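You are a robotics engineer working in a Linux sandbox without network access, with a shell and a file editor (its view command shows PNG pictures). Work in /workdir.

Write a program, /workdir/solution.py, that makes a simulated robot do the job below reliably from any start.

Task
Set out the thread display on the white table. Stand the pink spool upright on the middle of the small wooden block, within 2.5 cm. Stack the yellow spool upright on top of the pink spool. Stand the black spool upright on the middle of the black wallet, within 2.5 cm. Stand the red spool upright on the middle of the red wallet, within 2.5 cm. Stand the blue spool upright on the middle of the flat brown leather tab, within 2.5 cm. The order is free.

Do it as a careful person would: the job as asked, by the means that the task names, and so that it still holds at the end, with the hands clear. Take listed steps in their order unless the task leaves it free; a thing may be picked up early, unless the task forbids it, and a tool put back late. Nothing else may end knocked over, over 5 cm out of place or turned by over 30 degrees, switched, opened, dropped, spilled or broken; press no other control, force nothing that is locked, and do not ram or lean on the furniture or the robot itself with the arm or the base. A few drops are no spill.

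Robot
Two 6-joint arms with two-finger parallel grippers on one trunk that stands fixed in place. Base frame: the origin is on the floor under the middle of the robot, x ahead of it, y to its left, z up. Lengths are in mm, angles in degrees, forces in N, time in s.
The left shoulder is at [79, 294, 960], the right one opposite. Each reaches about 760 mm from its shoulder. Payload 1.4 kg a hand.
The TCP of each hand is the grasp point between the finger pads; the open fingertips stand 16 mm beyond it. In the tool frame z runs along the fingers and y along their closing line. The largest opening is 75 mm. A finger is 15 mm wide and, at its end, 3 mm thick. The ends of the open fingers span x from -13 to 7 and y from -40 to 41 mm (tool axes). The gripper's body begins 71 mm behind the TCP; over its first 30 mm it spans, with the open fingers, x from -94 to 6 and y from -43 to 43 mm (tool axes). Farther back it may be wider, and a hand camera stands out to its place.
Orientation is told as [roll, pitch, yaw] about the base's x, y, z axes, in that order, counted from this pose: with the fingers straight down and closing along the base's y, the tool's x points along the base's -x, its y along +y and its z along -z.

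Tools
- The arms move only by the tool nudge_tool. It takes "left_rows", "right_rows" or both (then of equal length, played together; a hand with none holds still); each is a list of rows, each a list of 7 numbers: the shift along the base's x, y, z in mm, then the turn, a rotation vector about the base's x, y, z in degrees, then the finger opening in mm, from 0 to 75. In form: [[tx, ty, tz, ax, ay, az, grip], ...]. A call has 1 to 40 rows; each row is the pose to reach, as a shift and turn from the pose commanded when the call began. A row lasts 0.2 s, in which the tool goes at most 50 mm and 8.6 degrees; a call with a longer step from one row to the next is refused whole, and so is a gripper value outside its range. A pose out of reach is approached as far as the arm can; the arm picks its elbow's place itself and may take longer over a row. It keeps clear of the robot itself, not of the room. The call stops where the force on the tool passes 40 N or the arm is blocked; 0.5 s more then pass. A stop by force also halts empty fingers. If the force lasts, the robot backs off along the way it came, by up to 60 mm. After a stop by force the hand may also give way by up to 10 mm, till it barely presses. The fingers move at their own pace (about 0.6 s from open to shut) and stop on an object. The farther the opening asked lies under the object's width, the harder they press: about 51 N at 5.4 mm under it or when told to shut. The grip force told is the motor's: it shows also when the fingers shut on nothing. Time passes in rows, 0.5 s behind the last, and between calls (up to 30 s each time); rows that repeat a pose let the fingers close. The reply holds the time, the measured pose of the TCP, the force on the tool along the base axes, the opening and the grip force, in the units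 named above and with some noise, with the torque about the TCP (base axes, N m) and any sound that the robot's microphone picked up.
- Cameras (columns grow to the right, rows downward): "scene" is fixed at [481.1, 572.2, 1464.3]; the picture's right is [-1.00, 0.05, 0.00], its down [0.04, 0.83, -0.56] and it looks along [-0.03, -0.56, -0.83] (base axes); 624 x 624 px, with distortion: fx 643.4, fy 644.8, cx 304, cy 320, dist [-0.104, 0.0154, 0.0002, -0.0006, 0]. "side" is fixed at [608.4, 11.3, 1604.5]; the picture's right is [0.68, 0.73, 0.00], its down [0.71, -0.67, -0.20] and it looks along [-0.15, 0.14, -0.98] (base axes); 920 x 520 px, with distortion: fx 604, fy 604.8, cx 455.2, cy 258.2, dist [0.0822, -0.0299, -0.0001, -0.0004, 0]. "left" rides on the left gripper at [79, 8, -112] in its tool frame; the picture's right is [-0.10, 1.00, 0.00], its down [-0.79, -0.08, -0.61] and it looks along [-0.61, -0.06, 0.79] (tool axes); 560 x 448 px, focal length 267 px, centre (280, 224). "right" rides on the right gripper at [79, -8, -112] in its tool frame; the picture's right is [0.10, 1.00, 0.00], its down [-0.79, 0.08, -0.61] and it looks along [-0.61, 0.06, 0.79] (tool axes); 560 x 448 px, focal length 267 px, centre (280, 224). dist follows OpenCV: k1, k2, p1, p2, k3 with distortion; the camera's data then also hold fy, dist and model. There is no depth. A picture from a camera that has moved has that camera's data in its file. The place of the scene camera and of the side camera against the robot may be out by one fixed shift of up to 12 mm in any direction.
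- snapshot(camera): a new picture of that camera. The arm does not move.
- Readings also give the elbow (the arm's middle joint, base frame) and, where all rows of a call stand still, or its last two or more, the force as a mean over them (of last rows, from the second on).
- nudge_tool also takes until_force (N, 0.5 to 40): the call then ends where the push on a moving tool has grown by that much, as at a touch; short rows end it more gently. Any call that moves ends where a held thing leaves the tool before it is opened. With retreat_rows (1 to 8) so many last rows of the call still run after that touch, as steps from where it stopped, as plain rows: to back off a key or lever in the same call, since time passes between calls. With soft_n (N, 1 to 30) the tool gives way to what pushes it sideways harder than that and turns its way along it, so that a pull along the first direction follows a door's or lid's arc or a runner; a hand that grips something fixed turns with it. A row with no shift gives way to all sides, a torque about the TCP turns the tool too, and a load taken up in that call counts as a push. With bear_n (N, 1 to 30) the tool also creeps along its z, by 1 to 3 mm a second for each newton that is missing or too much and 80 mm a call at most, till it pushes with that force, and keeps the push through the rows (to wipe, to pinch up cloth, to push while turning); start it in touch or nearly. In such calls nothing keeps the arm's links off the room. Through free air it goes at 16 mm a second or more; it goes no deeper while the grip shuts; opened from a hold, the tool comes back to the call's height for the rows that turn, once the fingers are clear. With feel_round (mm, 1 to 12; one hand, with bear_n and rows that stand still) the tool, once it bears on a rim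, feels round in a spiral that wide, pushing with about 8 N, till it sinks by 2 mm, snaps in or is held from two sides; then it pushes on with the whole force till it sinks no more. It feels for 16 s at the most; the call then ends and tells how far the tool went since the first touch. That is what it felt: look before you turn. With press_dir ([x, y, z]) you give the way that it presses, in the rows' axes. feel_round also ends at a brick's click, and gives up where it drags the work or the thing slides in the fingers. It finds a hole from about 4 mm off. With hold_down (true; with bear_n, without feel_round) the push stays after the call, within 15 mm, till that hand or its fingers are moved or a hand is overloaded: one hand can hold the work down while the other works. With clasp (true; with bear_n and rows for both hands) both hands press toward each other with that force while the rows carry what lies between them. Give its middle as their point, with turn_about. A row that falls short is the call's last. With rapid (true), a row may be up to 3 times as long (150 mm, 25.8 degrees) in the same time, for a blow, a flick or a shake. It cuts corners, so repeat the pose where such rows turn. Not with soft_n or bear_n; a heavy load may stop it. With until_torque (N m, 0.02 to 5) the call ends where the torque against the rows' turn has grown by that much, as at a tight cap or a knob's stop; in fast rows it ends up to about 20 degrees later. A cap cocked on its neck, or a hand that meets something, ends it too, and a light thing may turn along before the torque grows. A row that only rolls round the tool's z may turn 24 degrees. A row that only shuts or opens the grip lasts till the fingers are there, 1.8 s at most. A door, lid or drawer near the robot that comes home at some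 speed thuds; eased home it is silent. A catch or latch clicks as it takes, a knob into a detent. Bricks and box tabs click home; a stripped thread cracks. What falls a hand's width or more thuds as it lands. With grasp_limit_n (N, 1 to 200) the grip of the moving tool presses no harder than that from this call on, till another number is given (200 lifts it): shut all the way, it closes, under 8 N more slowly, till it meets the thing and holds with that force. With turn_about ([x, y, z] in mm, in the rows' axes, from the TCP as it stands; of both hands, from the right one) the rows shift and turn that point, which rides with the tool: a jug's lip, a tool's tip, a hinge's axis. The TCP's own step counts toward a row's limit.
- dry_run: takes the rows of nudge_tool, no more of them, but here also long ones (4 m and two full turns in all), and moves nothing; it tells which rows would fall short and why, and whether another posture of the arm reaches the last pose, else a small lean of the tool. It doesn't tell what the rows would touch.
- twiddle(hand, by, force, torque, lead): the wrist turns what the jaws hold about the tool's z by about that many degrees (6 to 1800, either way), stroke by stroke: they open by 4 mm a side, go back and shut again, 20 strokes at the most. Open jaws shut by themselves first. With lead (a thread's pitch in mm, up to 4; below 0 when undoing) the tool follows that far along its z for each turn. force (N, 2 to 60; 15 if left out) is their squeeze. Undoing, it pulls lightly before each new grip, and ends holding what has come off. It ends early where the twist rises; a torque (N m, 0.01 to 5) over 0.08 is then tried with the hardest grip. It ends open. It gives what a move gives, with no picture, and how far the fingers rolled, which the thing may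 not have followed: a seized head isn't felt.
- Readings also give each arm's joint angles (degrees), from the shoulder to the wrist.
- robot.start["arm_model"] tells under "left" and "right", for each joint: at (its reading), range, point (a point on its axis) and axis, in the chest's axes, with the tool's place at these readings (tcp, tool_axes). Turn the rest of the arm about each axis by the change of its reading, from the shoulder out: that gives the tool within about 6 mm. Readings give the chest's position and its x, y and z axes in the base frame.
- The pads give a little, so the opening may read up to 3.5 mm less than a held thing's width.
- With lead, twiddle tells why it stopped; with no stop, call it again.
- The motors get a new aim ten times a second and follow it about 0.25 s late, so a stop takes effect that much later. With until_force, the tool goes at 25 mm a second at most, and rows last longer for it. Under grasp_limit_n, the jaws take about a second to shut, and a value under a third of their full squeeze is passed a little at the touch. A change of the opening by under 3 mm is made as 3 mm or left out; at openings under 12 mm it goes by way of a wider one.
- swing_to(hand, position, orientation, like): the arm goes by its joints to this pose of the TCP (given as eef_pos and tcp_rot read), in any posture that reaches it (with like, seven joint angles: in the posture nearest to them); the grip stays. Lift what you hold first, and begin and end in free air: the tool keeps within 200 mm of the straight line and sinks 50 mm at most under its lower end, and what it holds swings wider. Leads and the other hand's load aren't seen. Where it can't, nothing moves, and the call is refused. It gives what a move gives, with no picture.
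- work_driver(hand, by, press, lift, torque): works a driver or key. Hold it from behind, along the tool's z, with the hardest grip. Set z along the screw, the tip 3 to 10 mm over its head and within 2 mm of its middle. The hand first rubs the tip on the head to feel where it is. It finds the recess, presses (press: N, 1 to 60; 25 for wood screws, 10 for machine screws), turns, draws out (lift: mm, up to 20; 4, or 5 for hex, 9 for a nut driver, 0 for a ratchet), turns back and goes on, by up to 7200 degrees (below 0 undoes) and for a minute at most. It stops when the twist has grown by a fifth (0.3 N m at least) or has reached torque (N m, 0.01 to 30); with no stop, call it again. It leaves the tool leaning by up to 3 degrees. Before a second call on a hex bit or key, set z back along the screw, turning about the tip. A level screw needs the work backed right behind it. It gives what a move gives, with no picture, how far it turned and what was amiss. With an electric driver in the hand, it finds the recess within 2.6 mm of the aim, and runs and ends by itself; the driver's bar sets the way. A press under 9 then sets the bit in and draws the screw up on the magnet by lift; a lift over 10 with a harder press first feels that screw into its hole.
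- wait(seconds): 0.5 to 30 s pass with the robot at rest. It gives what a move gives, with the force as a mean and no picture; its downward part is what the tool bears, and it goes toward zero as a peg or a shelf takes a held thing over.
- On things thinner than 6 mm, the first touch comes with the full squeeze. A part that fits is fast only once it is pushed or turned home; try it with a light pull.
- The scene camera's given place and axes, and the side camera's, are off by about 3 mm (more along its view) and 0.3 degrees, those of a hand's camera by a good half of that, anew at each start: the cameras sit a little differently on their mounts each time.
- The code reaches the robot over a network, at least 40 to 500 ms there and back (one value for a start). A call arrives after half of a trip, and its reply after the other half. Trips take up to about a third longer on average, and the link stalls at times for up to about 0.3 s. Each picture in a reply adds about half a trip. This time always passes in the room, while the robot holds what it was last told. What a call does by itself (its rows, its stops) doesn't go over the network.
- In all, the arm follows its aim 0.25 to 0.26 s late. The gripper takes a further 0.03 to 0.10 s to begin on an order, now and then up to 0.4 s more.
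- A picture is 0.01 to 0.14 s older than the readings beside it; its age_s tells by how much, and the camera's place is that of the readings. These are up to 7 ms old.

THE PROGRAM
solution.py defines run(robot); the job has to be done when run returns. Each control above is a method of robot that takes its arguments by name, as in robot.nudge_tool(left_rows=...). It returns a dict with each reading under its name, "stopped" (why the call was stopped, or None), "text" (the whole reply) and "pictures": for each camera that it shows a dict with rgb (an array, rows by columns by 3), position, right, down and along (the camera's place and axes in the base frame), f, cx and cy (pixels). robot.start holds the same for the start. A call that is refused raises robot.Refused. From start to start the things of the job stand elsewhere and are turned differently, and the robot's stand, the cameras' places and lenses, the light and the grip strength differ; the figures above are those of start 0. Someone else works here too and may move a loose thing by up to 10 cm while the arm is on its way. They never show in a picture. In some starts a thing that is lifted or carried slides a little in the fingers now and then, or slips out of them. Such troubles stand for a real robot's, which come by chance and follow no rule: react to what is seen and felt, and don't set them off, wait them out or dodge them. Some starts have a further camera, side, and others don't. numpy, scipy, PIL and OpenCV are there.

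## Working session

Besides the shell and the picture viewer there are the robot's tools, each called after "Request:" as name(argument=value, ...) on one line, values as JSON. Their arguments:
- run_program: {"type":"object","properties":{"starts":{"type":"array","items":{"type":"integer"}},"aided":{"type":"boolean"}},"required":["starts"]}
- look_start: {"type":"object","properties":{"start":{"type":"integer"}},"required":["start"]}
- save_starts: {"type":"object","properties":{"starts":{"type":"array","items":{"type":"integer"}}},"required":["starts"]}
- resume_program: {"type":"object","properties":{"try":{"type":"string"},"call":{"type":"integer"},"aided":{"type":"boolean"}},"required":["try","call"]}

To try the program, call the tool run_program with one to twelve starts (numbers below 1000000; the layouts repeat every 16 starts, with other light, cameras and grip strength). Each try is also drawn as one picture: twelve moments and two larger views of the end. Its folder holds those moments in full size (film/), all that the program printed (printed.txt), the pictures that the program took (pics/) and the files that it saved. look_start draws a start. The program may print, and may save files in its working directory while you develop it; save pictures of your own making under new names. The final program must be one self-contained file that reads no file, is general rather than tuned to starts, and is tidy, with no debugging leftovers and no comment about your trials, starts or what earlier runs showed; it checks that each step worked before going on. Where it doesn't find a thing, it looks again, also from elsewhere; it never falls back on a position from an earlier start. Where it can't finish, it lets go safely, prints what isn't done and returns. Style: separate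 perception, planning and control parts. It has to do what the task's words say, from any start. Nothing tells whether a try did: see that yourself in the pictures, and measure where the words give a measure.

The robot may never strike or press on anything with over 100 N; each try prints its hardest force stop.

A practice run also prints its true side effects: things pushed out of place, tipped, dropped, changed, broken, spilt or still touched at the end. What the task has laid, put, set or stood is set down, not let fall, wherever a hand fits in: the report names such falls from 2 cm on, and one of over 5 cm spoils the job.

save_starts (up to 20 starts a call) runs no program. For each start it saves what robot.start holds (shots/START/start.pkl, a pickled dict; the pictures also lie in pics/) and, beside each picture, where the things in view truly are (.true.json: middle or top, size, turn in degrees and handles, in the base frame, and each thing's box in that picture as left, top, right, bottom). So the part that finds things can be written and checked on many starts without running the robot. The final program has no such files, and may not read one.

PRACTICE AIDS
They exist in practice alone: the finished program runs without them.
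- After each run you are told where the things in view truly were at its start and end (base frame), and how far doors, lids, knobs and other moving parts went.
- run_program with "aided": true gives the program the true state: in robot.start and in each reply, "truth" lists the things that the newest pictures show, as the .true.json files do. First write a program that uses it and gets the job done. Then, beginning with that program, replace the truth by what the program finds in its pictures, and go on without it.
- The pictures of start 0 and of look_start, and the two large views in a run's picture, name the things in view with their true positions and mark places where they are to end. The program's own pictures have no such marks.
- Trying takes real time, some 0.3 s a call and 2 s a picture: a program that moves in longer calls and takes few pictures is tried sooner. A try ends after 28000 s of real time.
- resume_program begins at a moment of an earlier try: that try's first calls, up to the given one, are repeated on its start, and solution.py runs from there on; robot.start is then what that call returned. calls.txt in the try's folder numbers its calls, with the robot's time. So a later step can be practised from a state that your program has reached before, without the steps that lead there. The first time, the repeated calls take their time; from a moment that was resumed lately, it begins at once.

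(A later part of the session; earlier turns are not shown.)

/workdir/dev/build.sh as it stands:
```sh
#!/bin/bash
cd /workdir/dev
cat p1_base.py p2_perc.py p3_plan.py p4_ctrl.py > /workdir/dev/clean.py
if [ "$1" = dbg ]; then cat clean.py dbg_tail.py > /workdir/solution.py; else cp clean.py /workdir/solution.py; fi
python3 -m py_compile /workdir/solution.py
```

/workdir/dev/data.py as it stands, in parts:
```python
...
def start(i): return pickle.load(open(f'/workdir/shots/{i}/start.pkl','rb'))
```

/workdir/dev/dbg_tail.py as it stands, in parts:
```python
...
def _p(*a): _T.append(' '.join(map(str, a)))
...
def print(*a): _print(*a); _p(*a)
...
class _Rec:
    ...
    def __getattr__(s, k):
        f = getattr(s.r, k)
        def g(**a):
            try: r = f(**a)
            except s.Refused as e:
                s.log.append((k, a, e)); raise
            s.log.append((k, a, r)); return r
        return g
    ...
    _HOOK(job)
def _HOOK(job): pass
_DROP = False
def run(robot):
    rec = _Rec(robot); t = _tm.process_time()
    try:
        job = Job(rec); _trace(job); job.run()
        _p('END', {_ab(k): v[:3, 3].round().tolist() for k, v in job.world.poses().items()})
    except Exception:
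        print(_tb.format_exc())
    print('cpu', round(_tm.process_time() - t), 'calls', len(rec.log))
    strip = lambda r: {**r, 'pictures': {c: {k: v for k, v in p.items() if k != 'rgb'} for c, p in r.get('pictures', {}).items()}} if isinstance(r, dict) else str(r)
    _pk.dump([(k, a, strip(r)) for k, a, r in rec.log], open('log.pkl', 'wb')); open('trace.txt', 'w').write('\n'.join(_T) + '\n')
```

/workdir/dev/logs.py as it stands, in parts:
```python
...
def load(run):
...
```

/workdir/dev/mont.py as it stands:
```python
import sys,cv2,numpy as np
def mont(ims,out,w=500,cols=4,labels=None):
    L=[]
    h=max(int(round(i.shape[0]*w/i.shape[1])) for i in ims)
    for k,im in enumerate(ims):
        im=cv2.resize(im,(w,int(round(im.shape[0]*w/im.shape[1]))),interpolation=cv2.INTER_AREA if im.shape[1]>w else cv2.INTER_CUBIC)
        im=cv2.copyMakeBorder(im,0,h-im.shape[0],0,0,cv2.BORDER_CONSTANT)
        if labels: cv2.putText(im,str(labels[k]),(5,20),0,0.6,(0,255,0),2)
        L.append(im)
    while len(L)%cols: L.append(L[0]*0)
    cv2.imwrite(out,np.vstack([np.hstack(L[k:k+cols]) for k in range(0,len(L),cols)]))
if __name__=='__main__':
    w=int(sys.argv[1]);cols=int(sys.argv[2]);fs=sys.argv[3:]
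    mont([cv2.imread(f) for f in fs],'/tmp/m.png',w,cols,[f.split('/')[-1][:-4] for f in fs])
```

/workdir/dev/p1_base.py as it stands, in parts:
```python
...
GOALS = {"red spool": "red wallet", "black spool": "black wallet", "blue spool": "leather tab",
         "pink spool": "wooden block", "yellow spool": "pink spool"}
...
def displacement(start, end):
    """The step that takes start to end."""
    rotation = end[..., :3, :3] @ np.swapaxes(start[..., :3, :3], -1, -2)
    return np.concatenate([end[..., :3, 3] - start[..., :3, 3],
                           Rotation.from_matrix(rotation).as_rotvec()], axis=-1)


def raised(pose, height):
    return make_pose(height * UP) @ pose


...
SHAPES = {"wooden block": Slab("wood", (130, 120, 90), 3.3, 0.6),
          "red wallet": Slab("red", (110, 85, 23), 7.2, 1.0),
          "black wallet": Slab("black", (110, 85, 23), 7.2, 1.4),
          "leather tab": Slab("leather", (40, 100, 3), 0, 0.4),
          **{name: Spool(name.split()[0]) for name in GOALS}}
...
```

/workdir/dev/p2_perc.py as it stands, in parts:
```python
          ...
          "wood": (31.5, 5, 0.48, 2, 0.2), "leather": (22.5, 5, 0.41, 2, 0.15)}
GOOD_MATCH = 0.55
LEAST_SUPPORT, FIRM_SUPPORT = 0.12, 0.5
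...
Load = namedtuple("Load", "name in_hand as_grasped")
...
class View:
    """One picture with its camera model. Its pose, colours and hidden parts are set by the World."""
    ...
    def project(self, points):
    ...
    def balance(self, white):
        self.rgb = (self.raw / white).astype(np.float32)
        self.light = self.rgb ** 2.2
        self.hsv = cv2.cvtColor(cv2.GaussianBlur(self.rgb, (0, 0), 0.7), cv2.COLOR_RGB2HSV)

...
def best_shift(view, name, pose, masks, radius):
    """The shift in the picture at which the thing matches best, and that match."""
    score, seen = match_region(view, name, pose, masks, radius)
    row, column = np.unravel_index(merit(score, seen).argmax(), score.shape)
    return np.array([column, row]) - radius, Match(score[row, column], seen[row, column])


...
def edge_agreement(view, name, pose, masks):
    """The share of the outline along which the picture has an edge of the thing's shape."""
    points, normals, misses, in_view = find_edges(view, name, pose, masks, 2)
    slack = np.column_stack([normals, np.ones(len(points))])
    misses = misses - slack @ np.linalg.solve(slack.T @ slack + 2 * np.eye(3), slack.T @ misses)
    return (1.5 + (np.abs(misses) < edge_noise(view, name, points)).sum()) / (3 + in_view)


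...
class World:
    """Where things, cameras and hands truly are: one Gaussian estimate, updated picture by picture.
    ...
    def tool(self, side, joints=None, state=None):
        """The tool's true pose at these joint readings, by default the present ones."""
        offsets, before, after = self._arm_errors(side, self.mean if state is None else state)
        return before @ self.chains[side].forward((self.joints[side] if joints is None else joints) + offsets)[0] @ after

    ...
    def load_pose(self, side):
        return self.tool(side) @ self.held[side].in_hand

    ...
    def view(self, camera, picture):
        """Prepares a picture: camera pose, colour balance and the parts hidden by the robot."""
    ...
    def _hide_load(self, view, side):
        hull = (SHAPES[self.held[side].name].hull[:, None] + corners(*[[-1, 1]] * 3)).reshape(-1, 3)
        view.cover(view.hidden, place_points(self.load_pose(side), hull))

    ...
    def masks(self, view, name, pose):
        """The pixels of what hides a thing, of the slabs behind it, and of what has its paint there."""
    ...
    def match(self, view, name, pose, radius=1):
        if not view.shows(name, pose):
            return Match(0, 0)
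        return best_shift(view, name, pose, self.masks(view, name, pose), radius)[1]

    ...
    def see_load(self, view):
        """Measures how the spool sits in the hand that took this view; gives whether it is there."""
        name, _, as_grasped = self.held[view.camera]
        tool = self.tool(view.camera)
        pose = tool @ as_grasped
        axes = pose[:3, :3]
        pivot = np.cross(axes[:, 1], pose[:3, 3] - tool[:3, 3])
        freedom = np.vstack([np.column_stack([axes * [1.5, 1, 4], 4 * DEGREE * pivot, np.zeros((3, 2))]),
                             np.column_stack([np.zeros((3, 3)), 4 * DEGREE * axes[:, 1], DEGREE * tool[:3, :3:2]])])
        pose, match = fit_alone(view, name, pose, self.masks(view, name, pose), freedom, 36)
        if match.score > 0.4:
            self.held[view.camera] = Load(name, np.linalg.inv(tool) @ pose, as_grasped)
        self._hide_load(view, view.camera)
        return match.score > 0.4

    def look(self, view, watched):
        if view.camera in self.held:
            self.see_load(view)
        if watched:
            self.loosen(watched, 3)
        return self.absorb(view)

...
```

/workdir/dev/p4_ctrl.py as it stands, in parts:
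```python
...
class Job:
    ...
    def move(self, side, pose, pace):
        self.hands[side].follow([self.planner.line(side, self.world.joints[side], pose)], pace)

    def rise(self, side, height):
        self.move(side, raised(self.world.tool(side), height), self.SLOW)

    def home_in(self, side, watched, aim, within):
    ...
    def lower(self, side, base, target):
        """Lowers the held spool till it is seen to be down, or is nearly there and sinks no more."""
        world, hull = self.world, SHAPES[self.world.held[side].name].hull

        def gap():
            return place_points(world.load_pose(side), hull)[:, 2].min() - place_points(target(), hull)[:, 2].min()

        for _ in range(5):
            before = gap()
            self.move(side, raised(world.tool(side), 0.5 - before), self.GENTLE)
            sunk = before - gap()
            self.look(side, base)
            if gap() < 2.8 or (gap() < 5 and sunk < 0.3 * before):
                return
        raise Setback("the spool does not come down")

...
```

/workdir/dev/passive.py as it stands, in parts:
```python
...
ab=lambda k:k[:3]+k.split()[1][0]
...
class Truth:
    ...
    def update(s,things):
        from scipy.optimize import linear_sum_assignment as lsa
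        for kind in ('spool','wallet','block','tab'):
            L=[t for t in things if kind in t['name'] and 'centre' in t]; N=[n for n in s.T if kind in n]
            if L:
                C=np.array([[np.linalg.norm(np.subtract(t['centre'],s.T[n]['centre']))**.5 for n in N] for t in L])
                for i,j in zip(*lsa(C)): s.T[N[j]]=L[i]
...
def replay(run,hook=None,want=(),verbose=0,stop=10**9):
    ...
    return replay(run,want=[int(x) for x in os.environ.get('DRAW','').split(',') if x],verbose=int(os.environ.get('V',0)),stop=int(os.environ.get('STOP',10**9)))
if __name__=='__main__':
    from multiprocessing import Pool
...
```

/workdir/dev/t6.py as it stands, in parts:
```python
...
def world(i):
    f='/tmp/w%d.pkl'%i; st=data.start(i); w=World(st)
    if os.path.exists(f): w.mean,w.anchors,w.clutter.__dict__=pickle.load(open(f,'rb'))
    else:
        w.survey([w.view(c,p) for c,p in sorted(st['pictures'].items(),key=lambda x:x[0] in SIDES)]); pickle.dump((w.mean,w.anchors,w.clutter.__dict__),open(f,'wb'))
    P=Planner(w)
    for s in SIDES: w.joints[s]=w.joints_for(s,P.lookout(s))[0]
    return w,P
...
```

View /tmp/m.png

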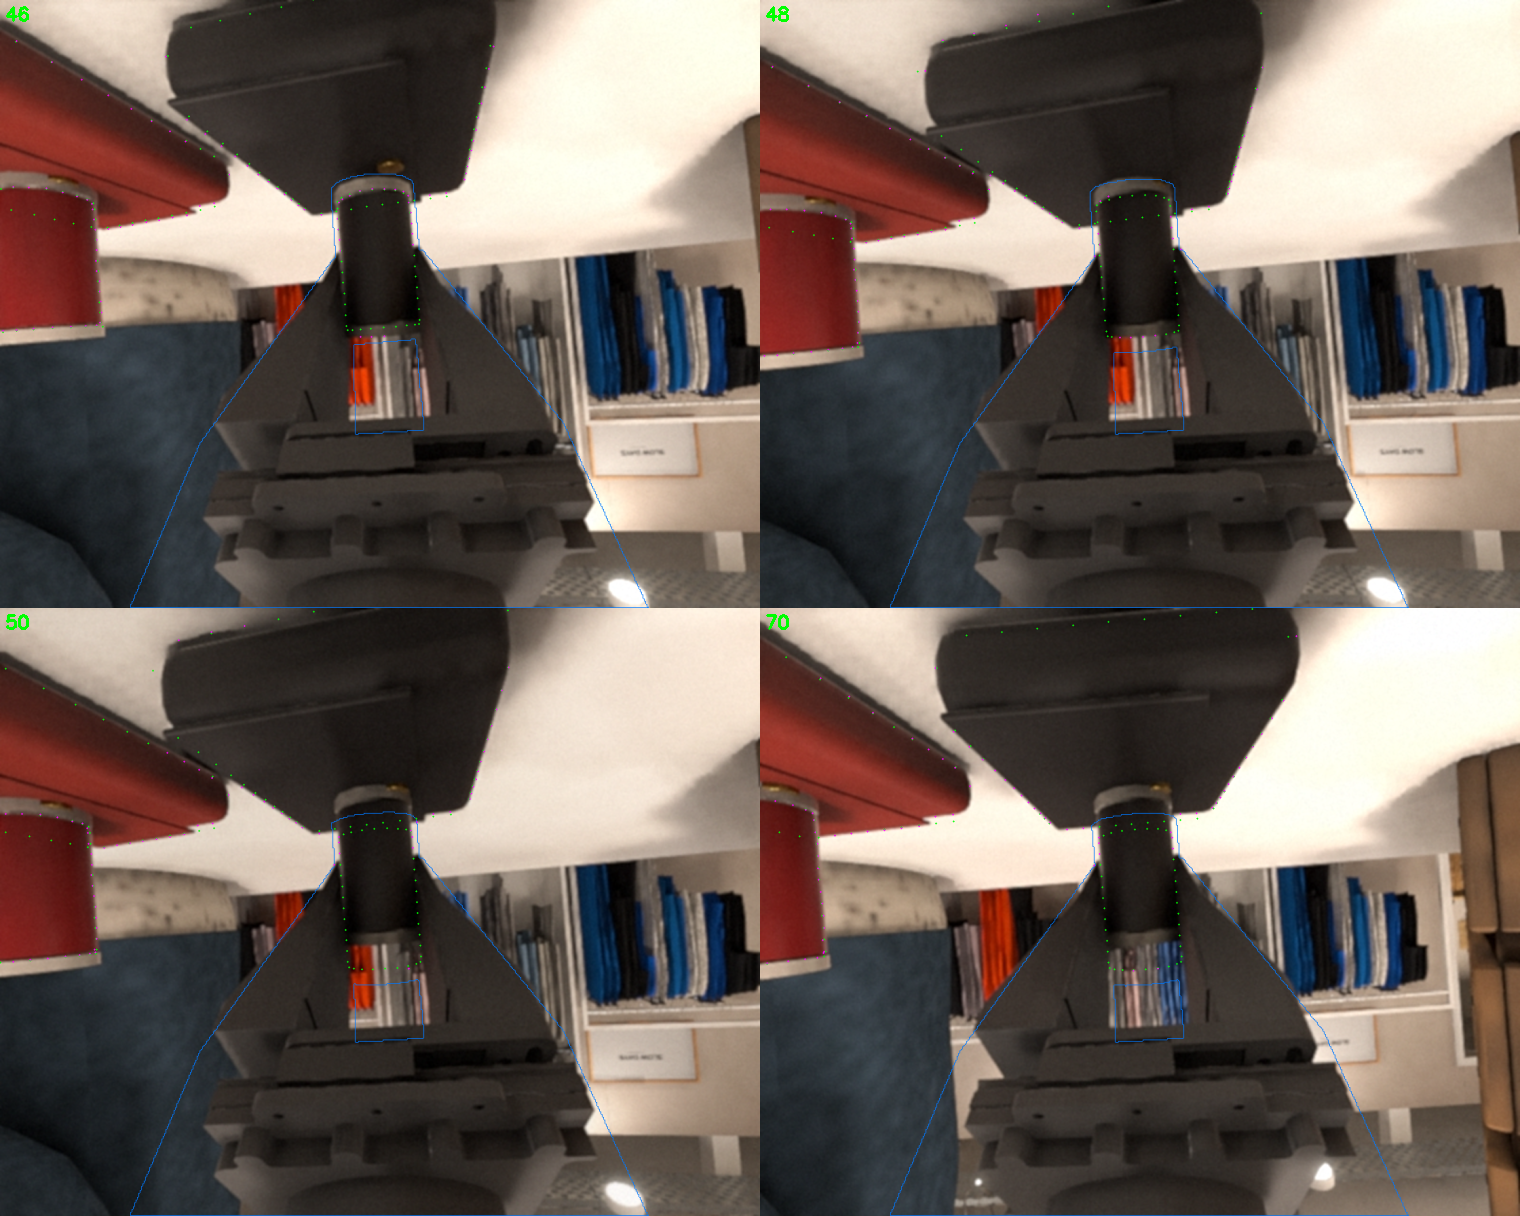

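```bash
cd /workdir/dev; export OMP_NUM_THREADS=1; cat > t9.py <<'EOF'
"""stores every view of a held spool with the world's state"""
from passive import *
import pickle,copy
def make(run):
    out=[]; orig=World.see_load
    def see(w,view):
        d=dict(view.__dict__); d.update(raw=view.raw.astype(np.uint8),rgb=None,light=None,hsv=None,layers={},hidden=view.hidden.copy())
        st={a:copy.deepcopy(b) for a,b in w.__dict__.items() if a not in('chains','clutter','held')}
        out.append((st,{s:tuple(l) for s,l in w.held.items()},d,w.tool(view.camera)))
        return orig(w,view)
    World.see_load=see
    replay(run); World.see_load=orig
    pickle.dump(out,open(f'/tmp/loads/{run}.pkl','wb'))
if __name__=='__main__':
    from multiprocessing import Pool
    os.makedirs('/tmp/loads',exist_ok=True); cv2.setNumThreads(1)
    with Pool(2) as p: p.map(make,sys.argv[1:],1)
EOF
time python3 t9.py $(ls ../runs | grep -E '^01[45]') 2>&1 | tail -30; ls /tmp/loads | wc -l; df -h /tmp | tail -1
```

```text
014_start10 70 doubt blus [  0. 100.]
014_start11 91 doubt pins [  0. 100.]
014_start29 152 doubt blas [ 40.6 100. ]
015_start33 33 doubt blas [ -0. 100.]
014_start0 143 doubt yels [ -0. 100.]
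015_start36 124 doubt yels [  0. 100.]
20
/dev/vda        252G  4.0G   78G   5% /
real	7m13.552s
user	13m46.216s
sys	0m2.128s
```

```bash
cd /workdir/dev; export OMP_NUM_THREADS=1; cat > t10.py <<'EOF'
"""compares load fits on stored views; the first fit after a grasp is the reference"""
from passive import *
import pickle,glob
def items(f):
    for st,held,d,tool in pickle.load(open(f,'rb')):
        w=World.__new__(World); w.__dict__.update(st); w.held={s:Load(*l) for s,l in held.items()}
        w.tool=lambda side,t=tool:t
        v=View.__new__(View); v.__dict__.update(d); v.raw=v.raw.astype(np.float32); v.balance(w.whites[v.camera])
        yield w,v
def test(f):
    out=[]; ref=None
    for i,(w,v) in enumerate(items(f)):
        name,last,g=w.held[v.camera]; tool=w.tool(v.camera); hid=v.hidden.copy()
        first=np.allclose(last,g)
        w.see_load(v); v.hidden=hid; new=w.held[v.camera][1]
        if first: ref=new
        row=[f[11:-4],i,ab(name),first]
        for p in (ref,new):
            p=tool@p; mk=w.masks(v,name,p); row+=[best_shift(v,name,p,mk,1)[1].score,edge_agreement(v,name,p,mk)]
        d=displacement(ref,new); out.append(row+[d[:3],np.degrees(d[3:]),v.project((tool@new)[:3,3])-v.project((tool@ref)[:3,3])])
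    return out
if __name__=='__main__':
    from multiprocessing import Pool
    cv2.setNumThreads(1)
    with Pool(2) as p: R=sum(p.map(test,sorted(glob.glob('/tmp/loads/*.pkl')),1),[])
    for r in R:
        if np.linalg.norm(r[8])>3.5 or r[4]<.55 or r[6]<.6: print('%s %d %s %d ref %.2f %.2f new %.2f %.2f %s %s %s'%tuple(r))
    for n in map(ab,GOALS):
        A=np.array([[*r[4:8],np.linalg.norm(r[8]),np.linalg.norm(r[9])] for r in R if r[2]==n]); print(n,len(A)); print(np.percentile(A,[0,5,50,95,100],axis=0).round(2).T.tolist())
EOF
time python3 t10.py
```

```text
014_start0 6 blas 0 ref 0.78 0.57 new 0.79 0.64 [ 3.2 -0.  -8.2] [ 0.2  4.5 -0.3] [-1.2 -1.3]
014_start0 8 blas 0 ref 0.96 0.43 new 0.93 0.60 [ 2.9 -0.7 -6.1] [ 0.1  4.9 -0.3] [-2.4 -1.8]
014_start0 9 blas 0 ref 0.96 0.64 new 0.95 0.64 [ 1.8 -0.4 -3.5] [ 0.2  3.3 -0.3] [-1.5 -1.4]
014_start0 14 blas 0 ref 0.31 0.12 new 0.61 0.42 [ 1.6 -0.7 -7.9] [-0.1  6.5  0.2] [-2.2  2.1]
014_start11 18 pins 0 ref 0.95 0.62 new 0.95 0.70 [ 2.5  0.2 -2.5] [-0.1  5.   0.1] [-0.1 -2.5]
014_start11 20 pins 0 ref 0.93 0.70 new 0.93 0.82 [ 2.4  0.2 -2.7] [-0.1  4.7  0.1] [-0.1 -2.3]
014_start11 21 pins 0 ref 0.93 0.66 new 0.92 0.58 [ 2.5 -0.1 -2.5] [-0.   5.1  0. ] [-0.7 -2.5]
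014_start11 22 pins 0 ref 0.95 0.58 new 0.93 0.66 [ 2.7  0.3 -2.6] [-0.   5.4  0. ] [-0.1 -2.8]
014_start11 24 pins 0 ref 0.94 0.74 new 0.94 0.66 [ 2.4  0.6 -2.7] [-0.2  4.8  0.1] [ 0.5 -2.3]
014_start11 25 pins 0 ref 0.93 0.74 new 0.92 0.74 [ 2.6  0.  -2.7] [-0.  5.  0.] [-0.5 -2.4]
014_start11 26 pins 0 ref 0.94 0.67 new 0.92 0.62 [ 2.7  0.  -2.7] [-0.   5.3  0. ] [-0.6 -2.7]
014_start11 28 pins 0 ref 0.95 0.54 new 0.94 0.70 [ 2.7  0.1 -2.8] [-0.   5.2  0. ] [-0.3 -2.6]
014_start2 8 blas 0 ref 0.48 0.52 new 0.76 0.52 [-5.6 -0.1 -6.8] [ 0.1  3.  -0.2] [ 0.9 15.8]
014_start2 9 blas 0 ref 0.66 0.47 new 0.89 0.66 [-0.6 -0.1 -4.6] [ 0.1  3.2 -0.1] [-0.2  4.3]
014_start2 10 blas 0 ref 0.82 0.57 new 0.91 0.65 [-0.8 -0.1 -4.6] [-0.1  3.3  0.2] [-0.2  4.7]
014_start25 7 blas 0 ref 0.67 0.58 new 0.77 0.57 [-6.3  0.1 -7.2] [-0.1  2.6  0.1] [-0.9 17.2]
014_start25 8 blas 0 ref 0.77 0.31 new 0.82 0.43 [ 0.6 -0.  -6.2] [-0.1  4.5  0.3] [0.3 2.5]
014_start29 17 blas 0 ref 0.84 0.39 new 0.90 0.55 [-2.4  0.6  5.6] [-0.1 -3.4  0.3] [2.  1.3]
014_start29 18 blas 0 ref 0.91 0.61 new 0.93 0.45 [-1.9  0.5  3.5] [-0.1 -2.7  0.2] [1.5 1.7]
014_start29 19 blas 0 ref 0.71 0.58 new 0.77 0.68 [-4.   0.4  4.4] [-0.2 -2.5  0.4] [1.8 5.5]
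015_start33 6 blas 0 ref 0.84 0.46 new 0.87 0.82 [-2.2 -0.2  3.2] [ 0.1 -6.  -0.1] [0.2 1.8]
015_start33 7 blas 0 ref 0.81 0.34 new 0.85 0.61 [-2.6 -0.3  3.6] [ 0.2 -6.3 -0.2] [0.1 2.4]
015_start37 7 blas 0 ref 0.47 0.43 new 0.53 0.43 [ 0.9 -0.  -5.2] [-0.2  4.6  0.2] [-0.4  2. ]
015_start37 8 blas 0 ref 0.34 0.36 new 0.45 0.25 [-6.5  0.  -9.9] [-0.2  3.3  0.2] [ 1.2 19.2]
015_start37 9 blas 0 ref 0.48 0.48 new 0.50 0.41 [-5.4 -0.  -6.2] [-0.1  1.1  0.1] [ 0.9 14.3]
015_start37 10 blas 0 ref 0.58 0.44 new 0.59 0.44 [-5.   0.  -7.5] [-0.1  2.3  0.1] [ 0.9 14.5]
015_start37 11 blas 0 ref 0.49 0.46 new 0.60 0.60 [-2.9 -0.  -2.6] [-0.2 -0.9  0.3] [0.5 7.2]
015_start37 12 blas 0 ref 0.37 0.44 new 0.45 0.55 [-1.1 -0.  -3.8] [-0.1  2.   0.1] [0.1 4.8]
015_start37 15 blas 0 ref 0.43 0.48 new 0.55 0.45 [ -6.6   0.1 -10. ] [-0.   3.6  0.1] [ 1.2 19.6]
015_start37 16 blas 0 ref 0.38 0.48 new 0.55 0.50 [-4.9  0.1 -8.1] [-0.1  3.3  0.1] [ 0.9 14.9]
015_start37 17 blas 0 ref 0.39 0.48 new 0.50 0.42 [-3.4  0.  -5.6] [-0.1  2.3  0.1] [ 0.6 10.2]
015_start37 18 blas 0 ref 0.40 0.44 new 0.49 0.44 [-2.2 -0.1 -3.9] [ 0.1  1.2 -0.2] [0.2 6.9]
015_start40 16 pins 0 ref 0.51 0.50 new 0.57 0.44 [-0.9  0.1 -1. ] [ 0.1 -2.4 -0.1] [0.3 2.3]
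015_start45 7 blus 0 ref 0.56 0.75 new 0.56 0.79 [-0.8 -0.  -0.3] [ 0.  -1.2 -0. ] [-0.2  1.6]
reds 83
[[0.58, 0.88, 0.95, 0.97, 0.98], [0.31, 0.52, 0.79, 0.92, 0.94], [0.63, 0.88, 0.95, 0.97, 0.98], [0.53, 0.64, 0.81, 0.92, 0.95], [0.0, 0.0, 0.57, 1.83, 2.52], [0.0, 0.0, 0.7, 2.37, 2.87]]
blas 109
[[0.31, 0.41, 0.86, 0.96, 0.97], [0.12, 0.39, 0.67, 0.85, 0.89], [0.45, 0.54, 0.87, 0.96, 0.97], [0.25, 0.43, 0.7, 0.85, 0.88], [0.0, 0.0, 1.05, 8.83, 11.98], [0.0, 0.0, 1.04, 4.56, 6.5]]
blus 83
[[0.56, 0.67, 0.96, 0.97, 0.98], [0.59, 0.65, 0.86, 0.94, 0.95], [0.56, 0.66, 0.96, 0.97, 0.97], [0.65, 0.76, 0.87, 0.94, 0.95], [0.0, 0.0, 0.45, 1.63, 2.63], [0.0, 0.0, 0.31, 1.47, 2.45]]
pins 105
[[0.51, 0.84, 0.93, 0.98, 0.98], [0.35, 0.45, 0.72, 0.9, 0.94], [0.57, 0.84, 0.93, 0.97, 0.98], [0.44, 0.58, 0.76, 0.91, 0.94], [0.0, 0.0, 0.92, 3.61, 3.87], [0.0, 0.0, 1.01, 5.22, 6.84]]
yels 90
[[0.79, 0.84, 0.95, 0.97, 0.97], [0.65, 0.78, 0.87, 0.94, 0.94], [0.79, 0.83, 0.95, 0.96, 0.97], [0.76, 0.78, 0.87, 0.94, 0.94], [0.0, 0.0, 1.08, 1.58, 1.82], [0.0, 0.0, 0.28, 1.03, 1.4]]
real	0m25.890s
user	0m47.578s
sys	0m1.457s
```

```bash
cd /workdir/dev; export OMP_NUM_THREADS=1; cat > t11.py <<'EOF'
import pickle,glob,re,numpy as np
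from passive import Truth,GOALS,SHAPES,ab
np.set_printoptions(suppress=True,precision=1,linewidth=200)
for d in sorted(glob.glob('/workdir/runs/01[45]*')):
    log=pickle.load(open(d+'/log.pkl','rb')); L=open(d+'/trace.txt').read().split('\n'); tr=Truth(int(d.split('start')[1])); H={}
    for k,(n,a,r) in enumerate(log):
        if isinstance(r,dict): tr.update(r.get('truth',[])); H[k]={s:tr[s][2]-28-tr[g][2]-SHAPES[g].height/2 for s,g in GOALS.items()}
    out=[]; name=None; looks=[]
    for l in L:
        m=re.match(r'Setting the (\w+ spool)',l)
        if m: name=m.group(1)
        m=re.match(r'\s+\[(\d+)\] (\w+) tcp',l)
        if m: looks.append((int(m.group(1)),m.group(2)))
        if 'homed' in l: looks=looks[-1:]
        if 'lowered' in l:
            s=looks[0][1]; z=[log[k][2][s+'_eef_pos'][2] if s+'_eef_pos' in log[k][2] else 0 for k,_ in looks]
            out.append(ab(name)[:3]+' h0 %.0f'%H[looks[0][0]][name]+''.join(' (c%.0f s%.1f h%.1f)'%(-log[k-1][1][s+'_rows'][-1][2],z[i]-z[i+1],H[k][name]) for i,(k,_) in enumerate(looks[1:])))
    print(d[-7:],' | '.join(out))
EOF
python3 t11.py
```

```text
Traceback (most recent call last):
  File "/workdir/dev/t11.py", line 17, in <module>
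    out.append(ab(name)[:3]+' h0 %.0f'%H[looks[0][0]][name]+''.join(' (c%.0f s%.1f h%.1f)'%(-log[k-1][1][s+'_rows'][-1][2],z[i]-z[i+1],H[k][name]) for i,(k,_) in enumerate(looks[1:])))
               ~~^^^^^^
  File "/workdir/dev/passive.py", line 7, in <lambda>
    ab=lambda k:k[:3]+k.split()[1][0]
                ~^^^^
TypeError: 'NoneType' object is not subscriptable
```

```bash
cd /workdir/dev; export OMP_NUM_THREADS=1; sed -i "s/r'Setting the (\\\\w+ spool)'/r'Taking the (\\\\w+ spool)'/" t11.py; grep -n Taking t11.py; python3 t11.py
```

```text
10:        m=re.match(r'Taking the (\w+ spool)',l)
_start0 red h0 12 (c4 s0.0 h1.5) | bla h0 14 (c29 s0.0 h1.5) | blu h0 10 (c4 s0.0 h0.5) | pin h0 10 (c4 s0.0 h0.0) | yel h0 13 (c28 s0.0 h0.0)
start10 red h0 12 (c4 s0.0 h0.5) | bla h0 14 (c15 s0.0 h0.5) | pin h0 10 (c5 s0.0 h0.0) | yel h0 11 (c25 s0.0 h0.0) | blu h0 12 (c5 s0.0 h0.5)
start11 red h0 10 (c4 s0.0 h0.5) | bla h0 10 (c4 s0.0 h0.5) | blu h0 8 (c4 s0.0 h0.5) | pin h0 6 (c6 s0.0 h0.0) (c6 s0.0 h0.0) (c5 s0.0 h0.0) | pin h0 9 (c8 s0.0 h1.0) (c6 s0.0 h0.0) | pin h0 8 (c7 s0.0 h0.0) (c6 s0.0 h0.0) | pin h0 -83 (c3 s0.0 h-90.0) | pin h0 10 (c5 s0.0 h0.0) | yel h0 13 (c3 s0.0 h0.0)
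_start2 red h0 10 (c13 s0.0 h1.5) | bla h0 14 (c4 s0.0 h0.5) (c13 s0.0 h1.5) | bla h0 10 (c5 s0.0 h1.5) | blu h0 6 (c4 s0.0 h0.5) | pin h0 9 (c5 s0.0 h0.0) | yel h0 9 (c5 s0.0 h0.0)
start25 red h0 10 (c4 s0.0 h0.5) | bla h0 10 (c4 s0.0 h0.5) (c12 s0.0 h1.5) | blu h0 14 (c4 s0.0 h0.5) | pin h0 10 (c4 s0.0 h0.0) | yel h0 14 (c29 s0.0 h1.0)
start28 red h0 10 (c3 s0.0 h0.5) | bla h0 10 (c3 s0.0 h0.5) | blu h0 12 (c4 s0.0 h0.5) | pin h0 9 (c5 s0.0 h0.0) | yel h0 12 (c3 s0.0 h0.0)
start29 red h0 12 (c4 s0.0 h0.5) | blu h0 12 (c4 s0.0 h0.5) | pin h0 13 (c4 s0.0 h0.0) | yel h0 12 (c17 s0.0 h0.0) | bla h0 12 (c5 s0.0 h0.5)
start31 red h0 12 (c13 s0.0 h0.5) | bla h0 8 (c23 s0.0 h0.5) | blu h0 8 (c23 s0.0 h0.5) | pin h0 13 (c4 s0.0 h0.0) | yel h0 13 (c16 s0.0 h0.0)
start32 red h0 14 (c15 s0.0 h1.5) | bla h0 14 (c11 s0.0 h1.5) | blu h0 10 (c10 s0.0 h0.5) | pin h0 12 (c12 s0.0 h0.0) | yel h0 14 (c14 s0.0 h3.0)
start33 red h0 14 (c14 s0.0 h0.5) | bla h0 10 (c10 s0.0 h0.5) | blu h0 10 (c9 s0.0 h0.5) | pin h0 10 (c15 s0.0 h0.0) (c3 s0.0 h0.0) | yel h0 11 (c11 s0.0 h4.0) (c3 s0.0 h0.0)
start34 red h0 12 (c12 s0.0 h2.5) (c3 s0.0 h0.5) | bla h0 12 (c11 s0.0 h1.5) | blu h0 12 (c12 s0.0 h0.5) | pin h0 11 (c12 s0.0 h0.0) | yel h0 13 (c15 s0.0 h5.0) (c3 s0.0 h2.0)
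start35 red h0 12 (c11 s0.0 h0.5) | bla h0 10 (c9 s0.0 h3.5) (c3 s0.0 h0.5) | blu h0 12 (c12 s0.0 h1.5) | pin h0 9 (c11 s0.0 h0.0) (c3 s0.0 h0.0) | yel h0 13 (c12 s0.0 h3.0)
start36 red h0 14 (c14 s0.0 h0.5) | bla h0 12 (c10 s0.0 h2.5) | blu h0 8 (c9 s0.0 h0.5) | pin h0 11 (c12 s0.0 h0.0) | yel h0 15 (c27 s0.0 h5.0) (c3 s0.0 h2.0)
start37 red h0 12 (c13 s0.0 h0.5) | bla h0 8 (c10 s0.0 h0.5) (c2 s0.0 h0.5) (c12 s0.0 h0.5) (c9 s0.0 h0.5) (c9 s0.0 h1.5) | bla h0 14 (c30 s0.0 h1.5) (c12 s0.0 h0.5) (c9 s0.0 h1.5) (c6 s0.0 h1.5) | blu h0 12 (c12 s0.0 h0.5) | pin h0 11 (c16 s0.0 h0.0) (c3 s0.0 h0.0) | yel h0 13 (c14 s0.0 h1.0)
start38 red h0 10 (c12 s0.0 h0.5) | bla h0 14 (c10 s0.0 h0.5) | blu h0 12 (c12 s0.0 h1.5) | pin h0 7 (c10 s0.0 h0.0) (c3 s0.0 h0.0) | yel h0 14 (c11 s0.0 h1.0)
start39 red h0 10 (c11 s0.0 h0.5) | bla h0 12 (c11 s0.0 h0.5) | blu h0 12 (c11 s0.0 h0.5) | pin h0 10 (c14 s0.0 h0.0) | yel h0 12 (c21 s0.0 h0.0)
start40 red h0 10 (c11 s0.0 h0.5) | bla h0 14 (c14 s0.0 h0.5) | blu h0 12 (c12 s0.0 h0.5) | pin h0 9 (c24 s0.0 h3.0) (c4 s0.0 h0.0) | yel h0 14 (c12 s0.0 h3.0)
start45 red h0 14 (c15 s0.0 h0.5) | blu h0 14 (c13 s0.0 h0.5) | pin h0 12 (c17 s0.0 h0.0) | yel h0 11 (c23 s0.0 h7.0) (c6 s0.0 h2.0) | bla h0 14 (c13 s0.0 h2.5)
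start46 red h0 8 (c8 s0.0 h0.5) | bla h0 10 (c10 s0.0 h1.5) | blu h0 12 (c11 s0.0 h0.5) | pin h0 12 (c14 s0.0 h0.0) | yel h0 14 (c13 s0.0 h2.0)
start47 red h0 14 (c10 s0.0 h2.5) | bla h0 8 (c18 s0.0 h6.5) (c5 s0.0 h1.5) | blu h0 10 (c22 s0.0 h4.5) (c5 s0.0 h0.5) | pin h0 11 (c13 s0.0 h0.0) | yel h0 13 (c12 s0.0 h4.0) (c3 s0.0 h2.0)
```

```bash
cd /workdir/dev; export OMP_NUM_THREADS=1; python3 - <<'EOF'
import re
def sub(f,a,b):
    s=open(f).read(); assert s.count(a)==1,(f,a,s.count(a)); open(f,'w').write(s.replace(a,b))
sub('p2_perc.py','''        """Measures how the spool sits in the hand that took this view; gives whether it is there."""
''','''        """Measures how the spool sits in the hand that took this view, unless the view leaves doubt."""
''')
sub('p2_perc.py','''        if match.score > 0.4:
            self.held[view.camera] = Load(name, np.linalg.inv(tool) @ pose, as_grasped)
        self._hide_load(view, view.camera)
        return match.score > 0.4
''','''        so_far = self.match(view, name, self.load_pose(view.camera))
        if match.score > np.clip(so_far.score + 0.35, 0.4, SURE_MATCH):
            self.held[view.camera] = Load(name, np.linalg.inv(tool) @ pose, as_grasped)
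        self._hide_load(view, view.camera)
''')
sub('p2_perc.py','GOOD_MATCH = 0.55','GOOD_MATCH, SURE_MATCH = 0.55, 0.8')
sub('p4_ctrl.py','''        self.move(side, raised(self.world.tool(side), height), self.SLOW)
''','''        above = raised(self.world.tool(side), height)
        for _ in range(3):
            self.move(side, above, self.SLOW)
            if self.world.tool(side)[2, 3] > above[2, 3] - 9:
                return
''')
sub('p4_ctrl.py','''        """Lowers the held spool till it is seen to be down, or is nearly there and sinks no more."""
''','''        """Lowers the held spool till it is seen to be down or, with the joints' friction taken up, sinks no more."""
''')
sub('p4_ctrl.py','''        for _ in range(5):
            before = gap()
            self.move(side, raised(world.tool(side), 0.5 - before), self.GENTLE)
            sunk = before - gap()
            self.look(side, base)
            if gap() < 2.8 or (gap() < 5 and sunk < 0.3 * before):
                return
''','''        for push in range(6):
            before = gap()
            depth = min(before - 0.5, 4.5 if push else np.inf)
            self.move(side, raised(world.tool(side), -depth), self.GENTLE)
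            stalled = push > 0 and before - gap() < 0.3 * depth
            self.look(side, base)
            if gap() < 2.8 or (stalled and gap() < 15):
                return
''')
EOF
./build.sh dbg; python3 t10.py
```

```text
014_start0 3 reds 0 ref 0.58 0.31 new 0.60 0.31 [-0.3  0.1  0.4] [-0.1 -0.8  0.2] [0.  0.5]
014_start0 8 blas 0 ref 0.96 0.43 new 0.93 0.60 [ 2.9 -0.7 -6.1] [ 0.1  4.9 -0.3] [-2.4 -1.8]
014_start0 9 blas 0 ref 0.96 0.64 new 0.95 0.64 [ 1.8 -0.4 -3.5] [ 0.2  3.3 -0.3] [-1.5 -1.4]
014_start0 14 blas 0 ref 0.31 0.12 new 0.32 0.16 [ 0.5 -0.1 -0.7] [ 0.1  1.2 -0.2] [-0.4 -0.6]
014_start11 18 pins 0 ref 0.95 0.42 new 0.95 0.70 [ 2.2  0.9 -3.5] [ 0.1  4.1 -0.1] [ 1.1 -1.4]
014_start11 19 pins 0 ref 0.94 0.62 new 0.94 0.70 [ 1.3  1.  -3.4] [ 0.2  2.8 -0.1] [1.4 0. ]
014_start11 20 pins 0 ref 0.93 0.74 new 0.93 0.82 [ 2.2  0.9 -3.6] [ 0.1  3.8 -0.1] [ 1.1 -1.3]
014_start11 21 pins 0 ref 0.92 0.58 new 0.92 0.58 [ 2.3  0.6 -3.5] [ 0.2  4.2 -0.1] [ 0.5 -1.5]
014_start11 22 pins 0 ref 0.95 0.58 new 0.93 0.66 [ 2.4  0.9 -3.6] [ 0.1  4.5 -0.1] [ 1.1 -1.8]
014_start11 23 pins 0 ref 0.95 0.50 new 0.95 0.58 [ 1.8  1.1 -3.6] [ 0.1  3.3 -0.1] [ 1.5 -0.6]
014_start11 24 pins 0 ref 0.94 0.62 new 0.94 0.66 [ 2.1  1.2 -3.6] [ 0.   3.9 -0. ] [ 1.7 -1.2]
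014_start11 25 pins 0 ref 0.92 0.66 new 0.92 0.74 [ 2.3  0.7 -3.6] [ 0.1  4.1 -0.1] [ 0.7 -1.4]
014_start11 26 pins 0 ref 0.93 0.46 new 0.92 0.62 [ 2.4  0.7 -3.6] [ 0.1  4.4 -0.1] [ 0.6 -1.7]
014_start11 27 pins 0 ref 0.95 0.54 new 0.95 0.58 [ 1.2  1.2 -3.5] [ 0.1  2.9 -0. ] [1.8 0.2]
014_start11 28 pins 0 ref 0.95 0.50 new 0.94 0.70 [ 2.4  0.8 -3.7] [ 0.2  4.3 -0.1] [ 0.9 -1.6]
014_start11 29 pins 0 ref 0.95 0.70 new 0.97 0.94 [ 2.5  1.1 -2.9] [-0.   5.5  0. ] [ 1.4 -2.4]
014_start11 30 pins 0 ref 0.98 0.58 new 0.97 0.87 [ 2.5  1.  -2.6] [ 0.1  5.9 -0. ] [ 1.2 -2.7]
014_start2 8 blas 0 ref 0.48 0.52 new 0.49 0.54 [ 0.6 -0.  -1.6] [-0.1  0.8  0.2] [-0.2 -0.2]
014_start2 9 blas 0 ref 0.66 0.47 new 0.89 0.66 [-0.6 -0.1 -4.6] [ 0.1  3.2 -0.1] [-0.2  4.3]
014_start2 10 blas 0 ref 0.82 0.57 new 0.91 0.65 [-0.8 -0.1 -4.6] [-0.1  3.3  0.2] [-0.2  4.7]
014_start25 8 blas 0 ref 0.77 0.31 new 0.82 0.43 [ 0.6 -0.  -6.2] [-0.1  4.5  0.3] [0.3 2.5]
014_start29 19 blas 0 ref 0.47 0.32 new 0.74 0.73 [-1.1  1.6 -2.1] [ 0.2 -0.5 -0.4] [3.4 3.4]
015_start33 6 blas 0 ref 0.84 0.46 new 0.87 0.82 [-2.2 -0.2  3.2] [ 0.1 -6.  -0.1] [0.2 1.8]
015_start33 7 blas 0 ref 0.81 0.34 new 0.85 0.61 [-2.6 -0.3  3.6] [ 0.2 -6.3 -0.2] [0.1 2.4]
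015_start37 7 blas 0 ref 0.47 0.43 new 0.50 0.43 [ 0.2 -0.1 -1.1] [ 0.2  0.  -0.2] [-0.3  0.4]
015_start37 8 blas 0 ref 0.34 0.36 new 0.39 0.41 [ 0.9 -0.  -5.2] [-0.2  4.6  0.2] [-0.4  2. ]
015_start37 9 blas 0 ref 0.48 0.48 new 0.53 0.37 [-6.5  0.  -9.9] [-0.2  3.3  0.2] [ 1.2 19.2]
015_start37 10 blas 0 ref 0.58 0.44 new 0.59 0.40 [-5.4 -0.  -6.2] [-0.1  1.1  0.1] [ 0.9 14.3]
015_start37 11 blas 0 ref 0.49 0.46 new 0.58 0.41 [-5.   0.  -7.5] [-0.1  2.3  0.1] [ 0.9 14.5]
015_start37 12 blas 0 ref 0.37 0.44 new 0.42 0.54 [-2.9 -0.  -2.6] [-0.2 -0.9  0.3] [0.5 7.2]
015_start37 15 blas 0 ref 0.43 0.48 new 0.44 0.48 [ 0.7  0.  -1.3] [ 0.   1.  -0.1] [-0.2 -0.5]
015_start37 16 blas 0 ref 0.38 0.48 new 0.54 0.36 [ -6.6   0.1 -10. ] [-0.   3.6  0.1] [ 1.2 19.6]
015_start37 17 blas 0 ref 0.39 0.48 new 0.56 0.41 [-4.9  0.1 -8.1] [-0.1  3.3  0.1] [ 0.9 14.9]
015_start37 18 blas 0 ref 0.40 0.44 new 0.52 0.38 [-3.4  0.  -5.6] [-0.1  2.3  0.1] [ 0.6 10.2]
015_start40 11 blus 0 ref 0.56 0.71 new 0.56 0.73 [ 0.3 -0.1 -0.6] [-0.3 -0.1  0.3] [-0.3 -0.1]
015_start40 16 pins 0 ref 0.51 0.50 new 0.56 0.46 [-0.5  0.5 -0.8] [ 0.1 -1.7 -0.1] [1.  1.3]
015_start45 7 blus 0 ref 0.56 0.75 new 0.55 0.75 [-0.2 -0.1 -0.2] [ 0.2 -0.3 -0.2] [-0.2  0.5]
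015_start45 20 blas 0 ref 0.49 0.60 new 0.57 0.56 [ 0.   0.1 -1.4] [ 0.   1.3 -0.1] [0.  0.8]
reds 83
[[0.58, 0.88, 0.95, 0.97, 0.98], [0.31, 0.52, 0.79, 0.92, 0.94], [0.6, 0.88, 0.95, 0.97, 0.98], [0.31, 0.64, 0.81, 0.92, 0.95], [0.0, 0.0, 0.56, 1.74, 2.21], [0.0, 0.0, 0.66, 2.37, 2.87]]
blas 109
[[0.31, 0.41, 0.86, 0.96, 0.97], [0.12, 0.35, 0.67, 0.85, 0.89], [0.32, 0.51, 0.87, 0.96, 0.97], [0.16, 0.4, 0.71, 0.85, 0.88], [0.0, 0.0, 0.98, 6.69, 11.98], [0.0, 0.0, 0.87, 4.15, 6.31]]
blus 83
[[0.56, 0.67, 0.96, 0.97, 0.98], [0.59, 0.65, 0.86, 0.94, 0.95], [0.55, 0.66, 0.96, 0.97, 0.97], [0.65, 0.73, 0.87, 0.94, 0.95], [0.0, 0.0, 0.38, 1.63, 2.63], [0.0, 0.0, 0.29, 1.39, 2.45]]
pins 105
[[0.51, 0.84, 0.92, 0.97, 0.98], [0.35, 0.45, 0.69, 0.9, 0.94], [0.56, 0.84, 0.93, 0.97, 0.98], [0.46, 0.58, 0.75, 0.91, 0.94], [0.0, 0.0, 0.98, 4.3, 4.5], [0.0, 0.0, 1.07, 4.32, 5.94]]
yels 90
[[0.81, 0.84, 0.95, 0.97, 0.97], [0.65, 0.8, 0.87, 0.94, 0.94], [0.81, 0.83, 0.95, 0.96, 0.97], [0.76, 0.78, 0.87, 0.94, 0.94], [0.0, 0.0, 1.08, 1.62, 1.82], [0.0, 0.0, 0.28, 1.01, 1.4]]
```

```bash
cd /workdir/dev; python3 - <<'EOF'
s=open('dbg_tail.py').read()
s=s.replace('''def _HOOK(job): pass
_DROP = False
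''','''def _HOOK(job):
    if not _SLIP: return
    rec = job.robot; rng = np.random.default_rng(int(rec.start['pictures']['scene']['position'][0] * 100)); todo = set(rng.choice(list(GOALS), _SLIP, replace=False))
    nudge = rec.__getattr__('nudge_tool')
    def n(**a):
        (key, rows), = a.items(); side = key[:-5]; load = job.world.held.get(side)
        if load and load.name in todo and len(rows) >= 9 and rows[-1][6] < 25:
            todo.discard(load.name); k = int(rng.integers(1, len(rows) - 3))
            nudge(**{key: rows[:k] + [[*r[:6], 50] for r in rows[k:k + 3]]})
            r = nudge(**{key: [[0] * 6 + [18]] * 2}); _p('HOOK let go of', load.name, k, len(rows))
            return {**r, 'stopped': 'test slip'}
        return nudge(**a)
    rec.nudge_tool = n
_DROP = False
_SLIP = 0
''')
open('dbg_tail.py','w').write(s)
EOF
cat > build.sh <<'EOF'
#!/bin/bash
cd /workdir/dev
cat p1_base.py p2_perc.py p3_plan.py p4_ctrl.py > /workdir/dev/clean.py
if [ "$1" = dbg ]; then cat clean.py dbg_tail.py > /workdir/solution.py; echo "$2" >> /workdir/solution.py; else cp clean.py /workdir/solution.py; fi
python3 -m py_compile /workdir/solution.py
EOF
./build.sh dbg '_SLIP = 2'; tail -3 ../solution.py
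```

```text
    strip = lambda r: {**r, 'pictures': {c: {k: v for k, v in p.items() if k != 'rgb'} for c, p in r.get('pictures', {}).items()}} if isinstance(r, dict) else str(r)
    _pk.dump([(k, a, strip(r)) for k, a, r in rec.log], open('log.pkl', 'wb')); open('trace.txt', 'w').write('\n'.join(_T) + '\n')
_SLIP = 2
```

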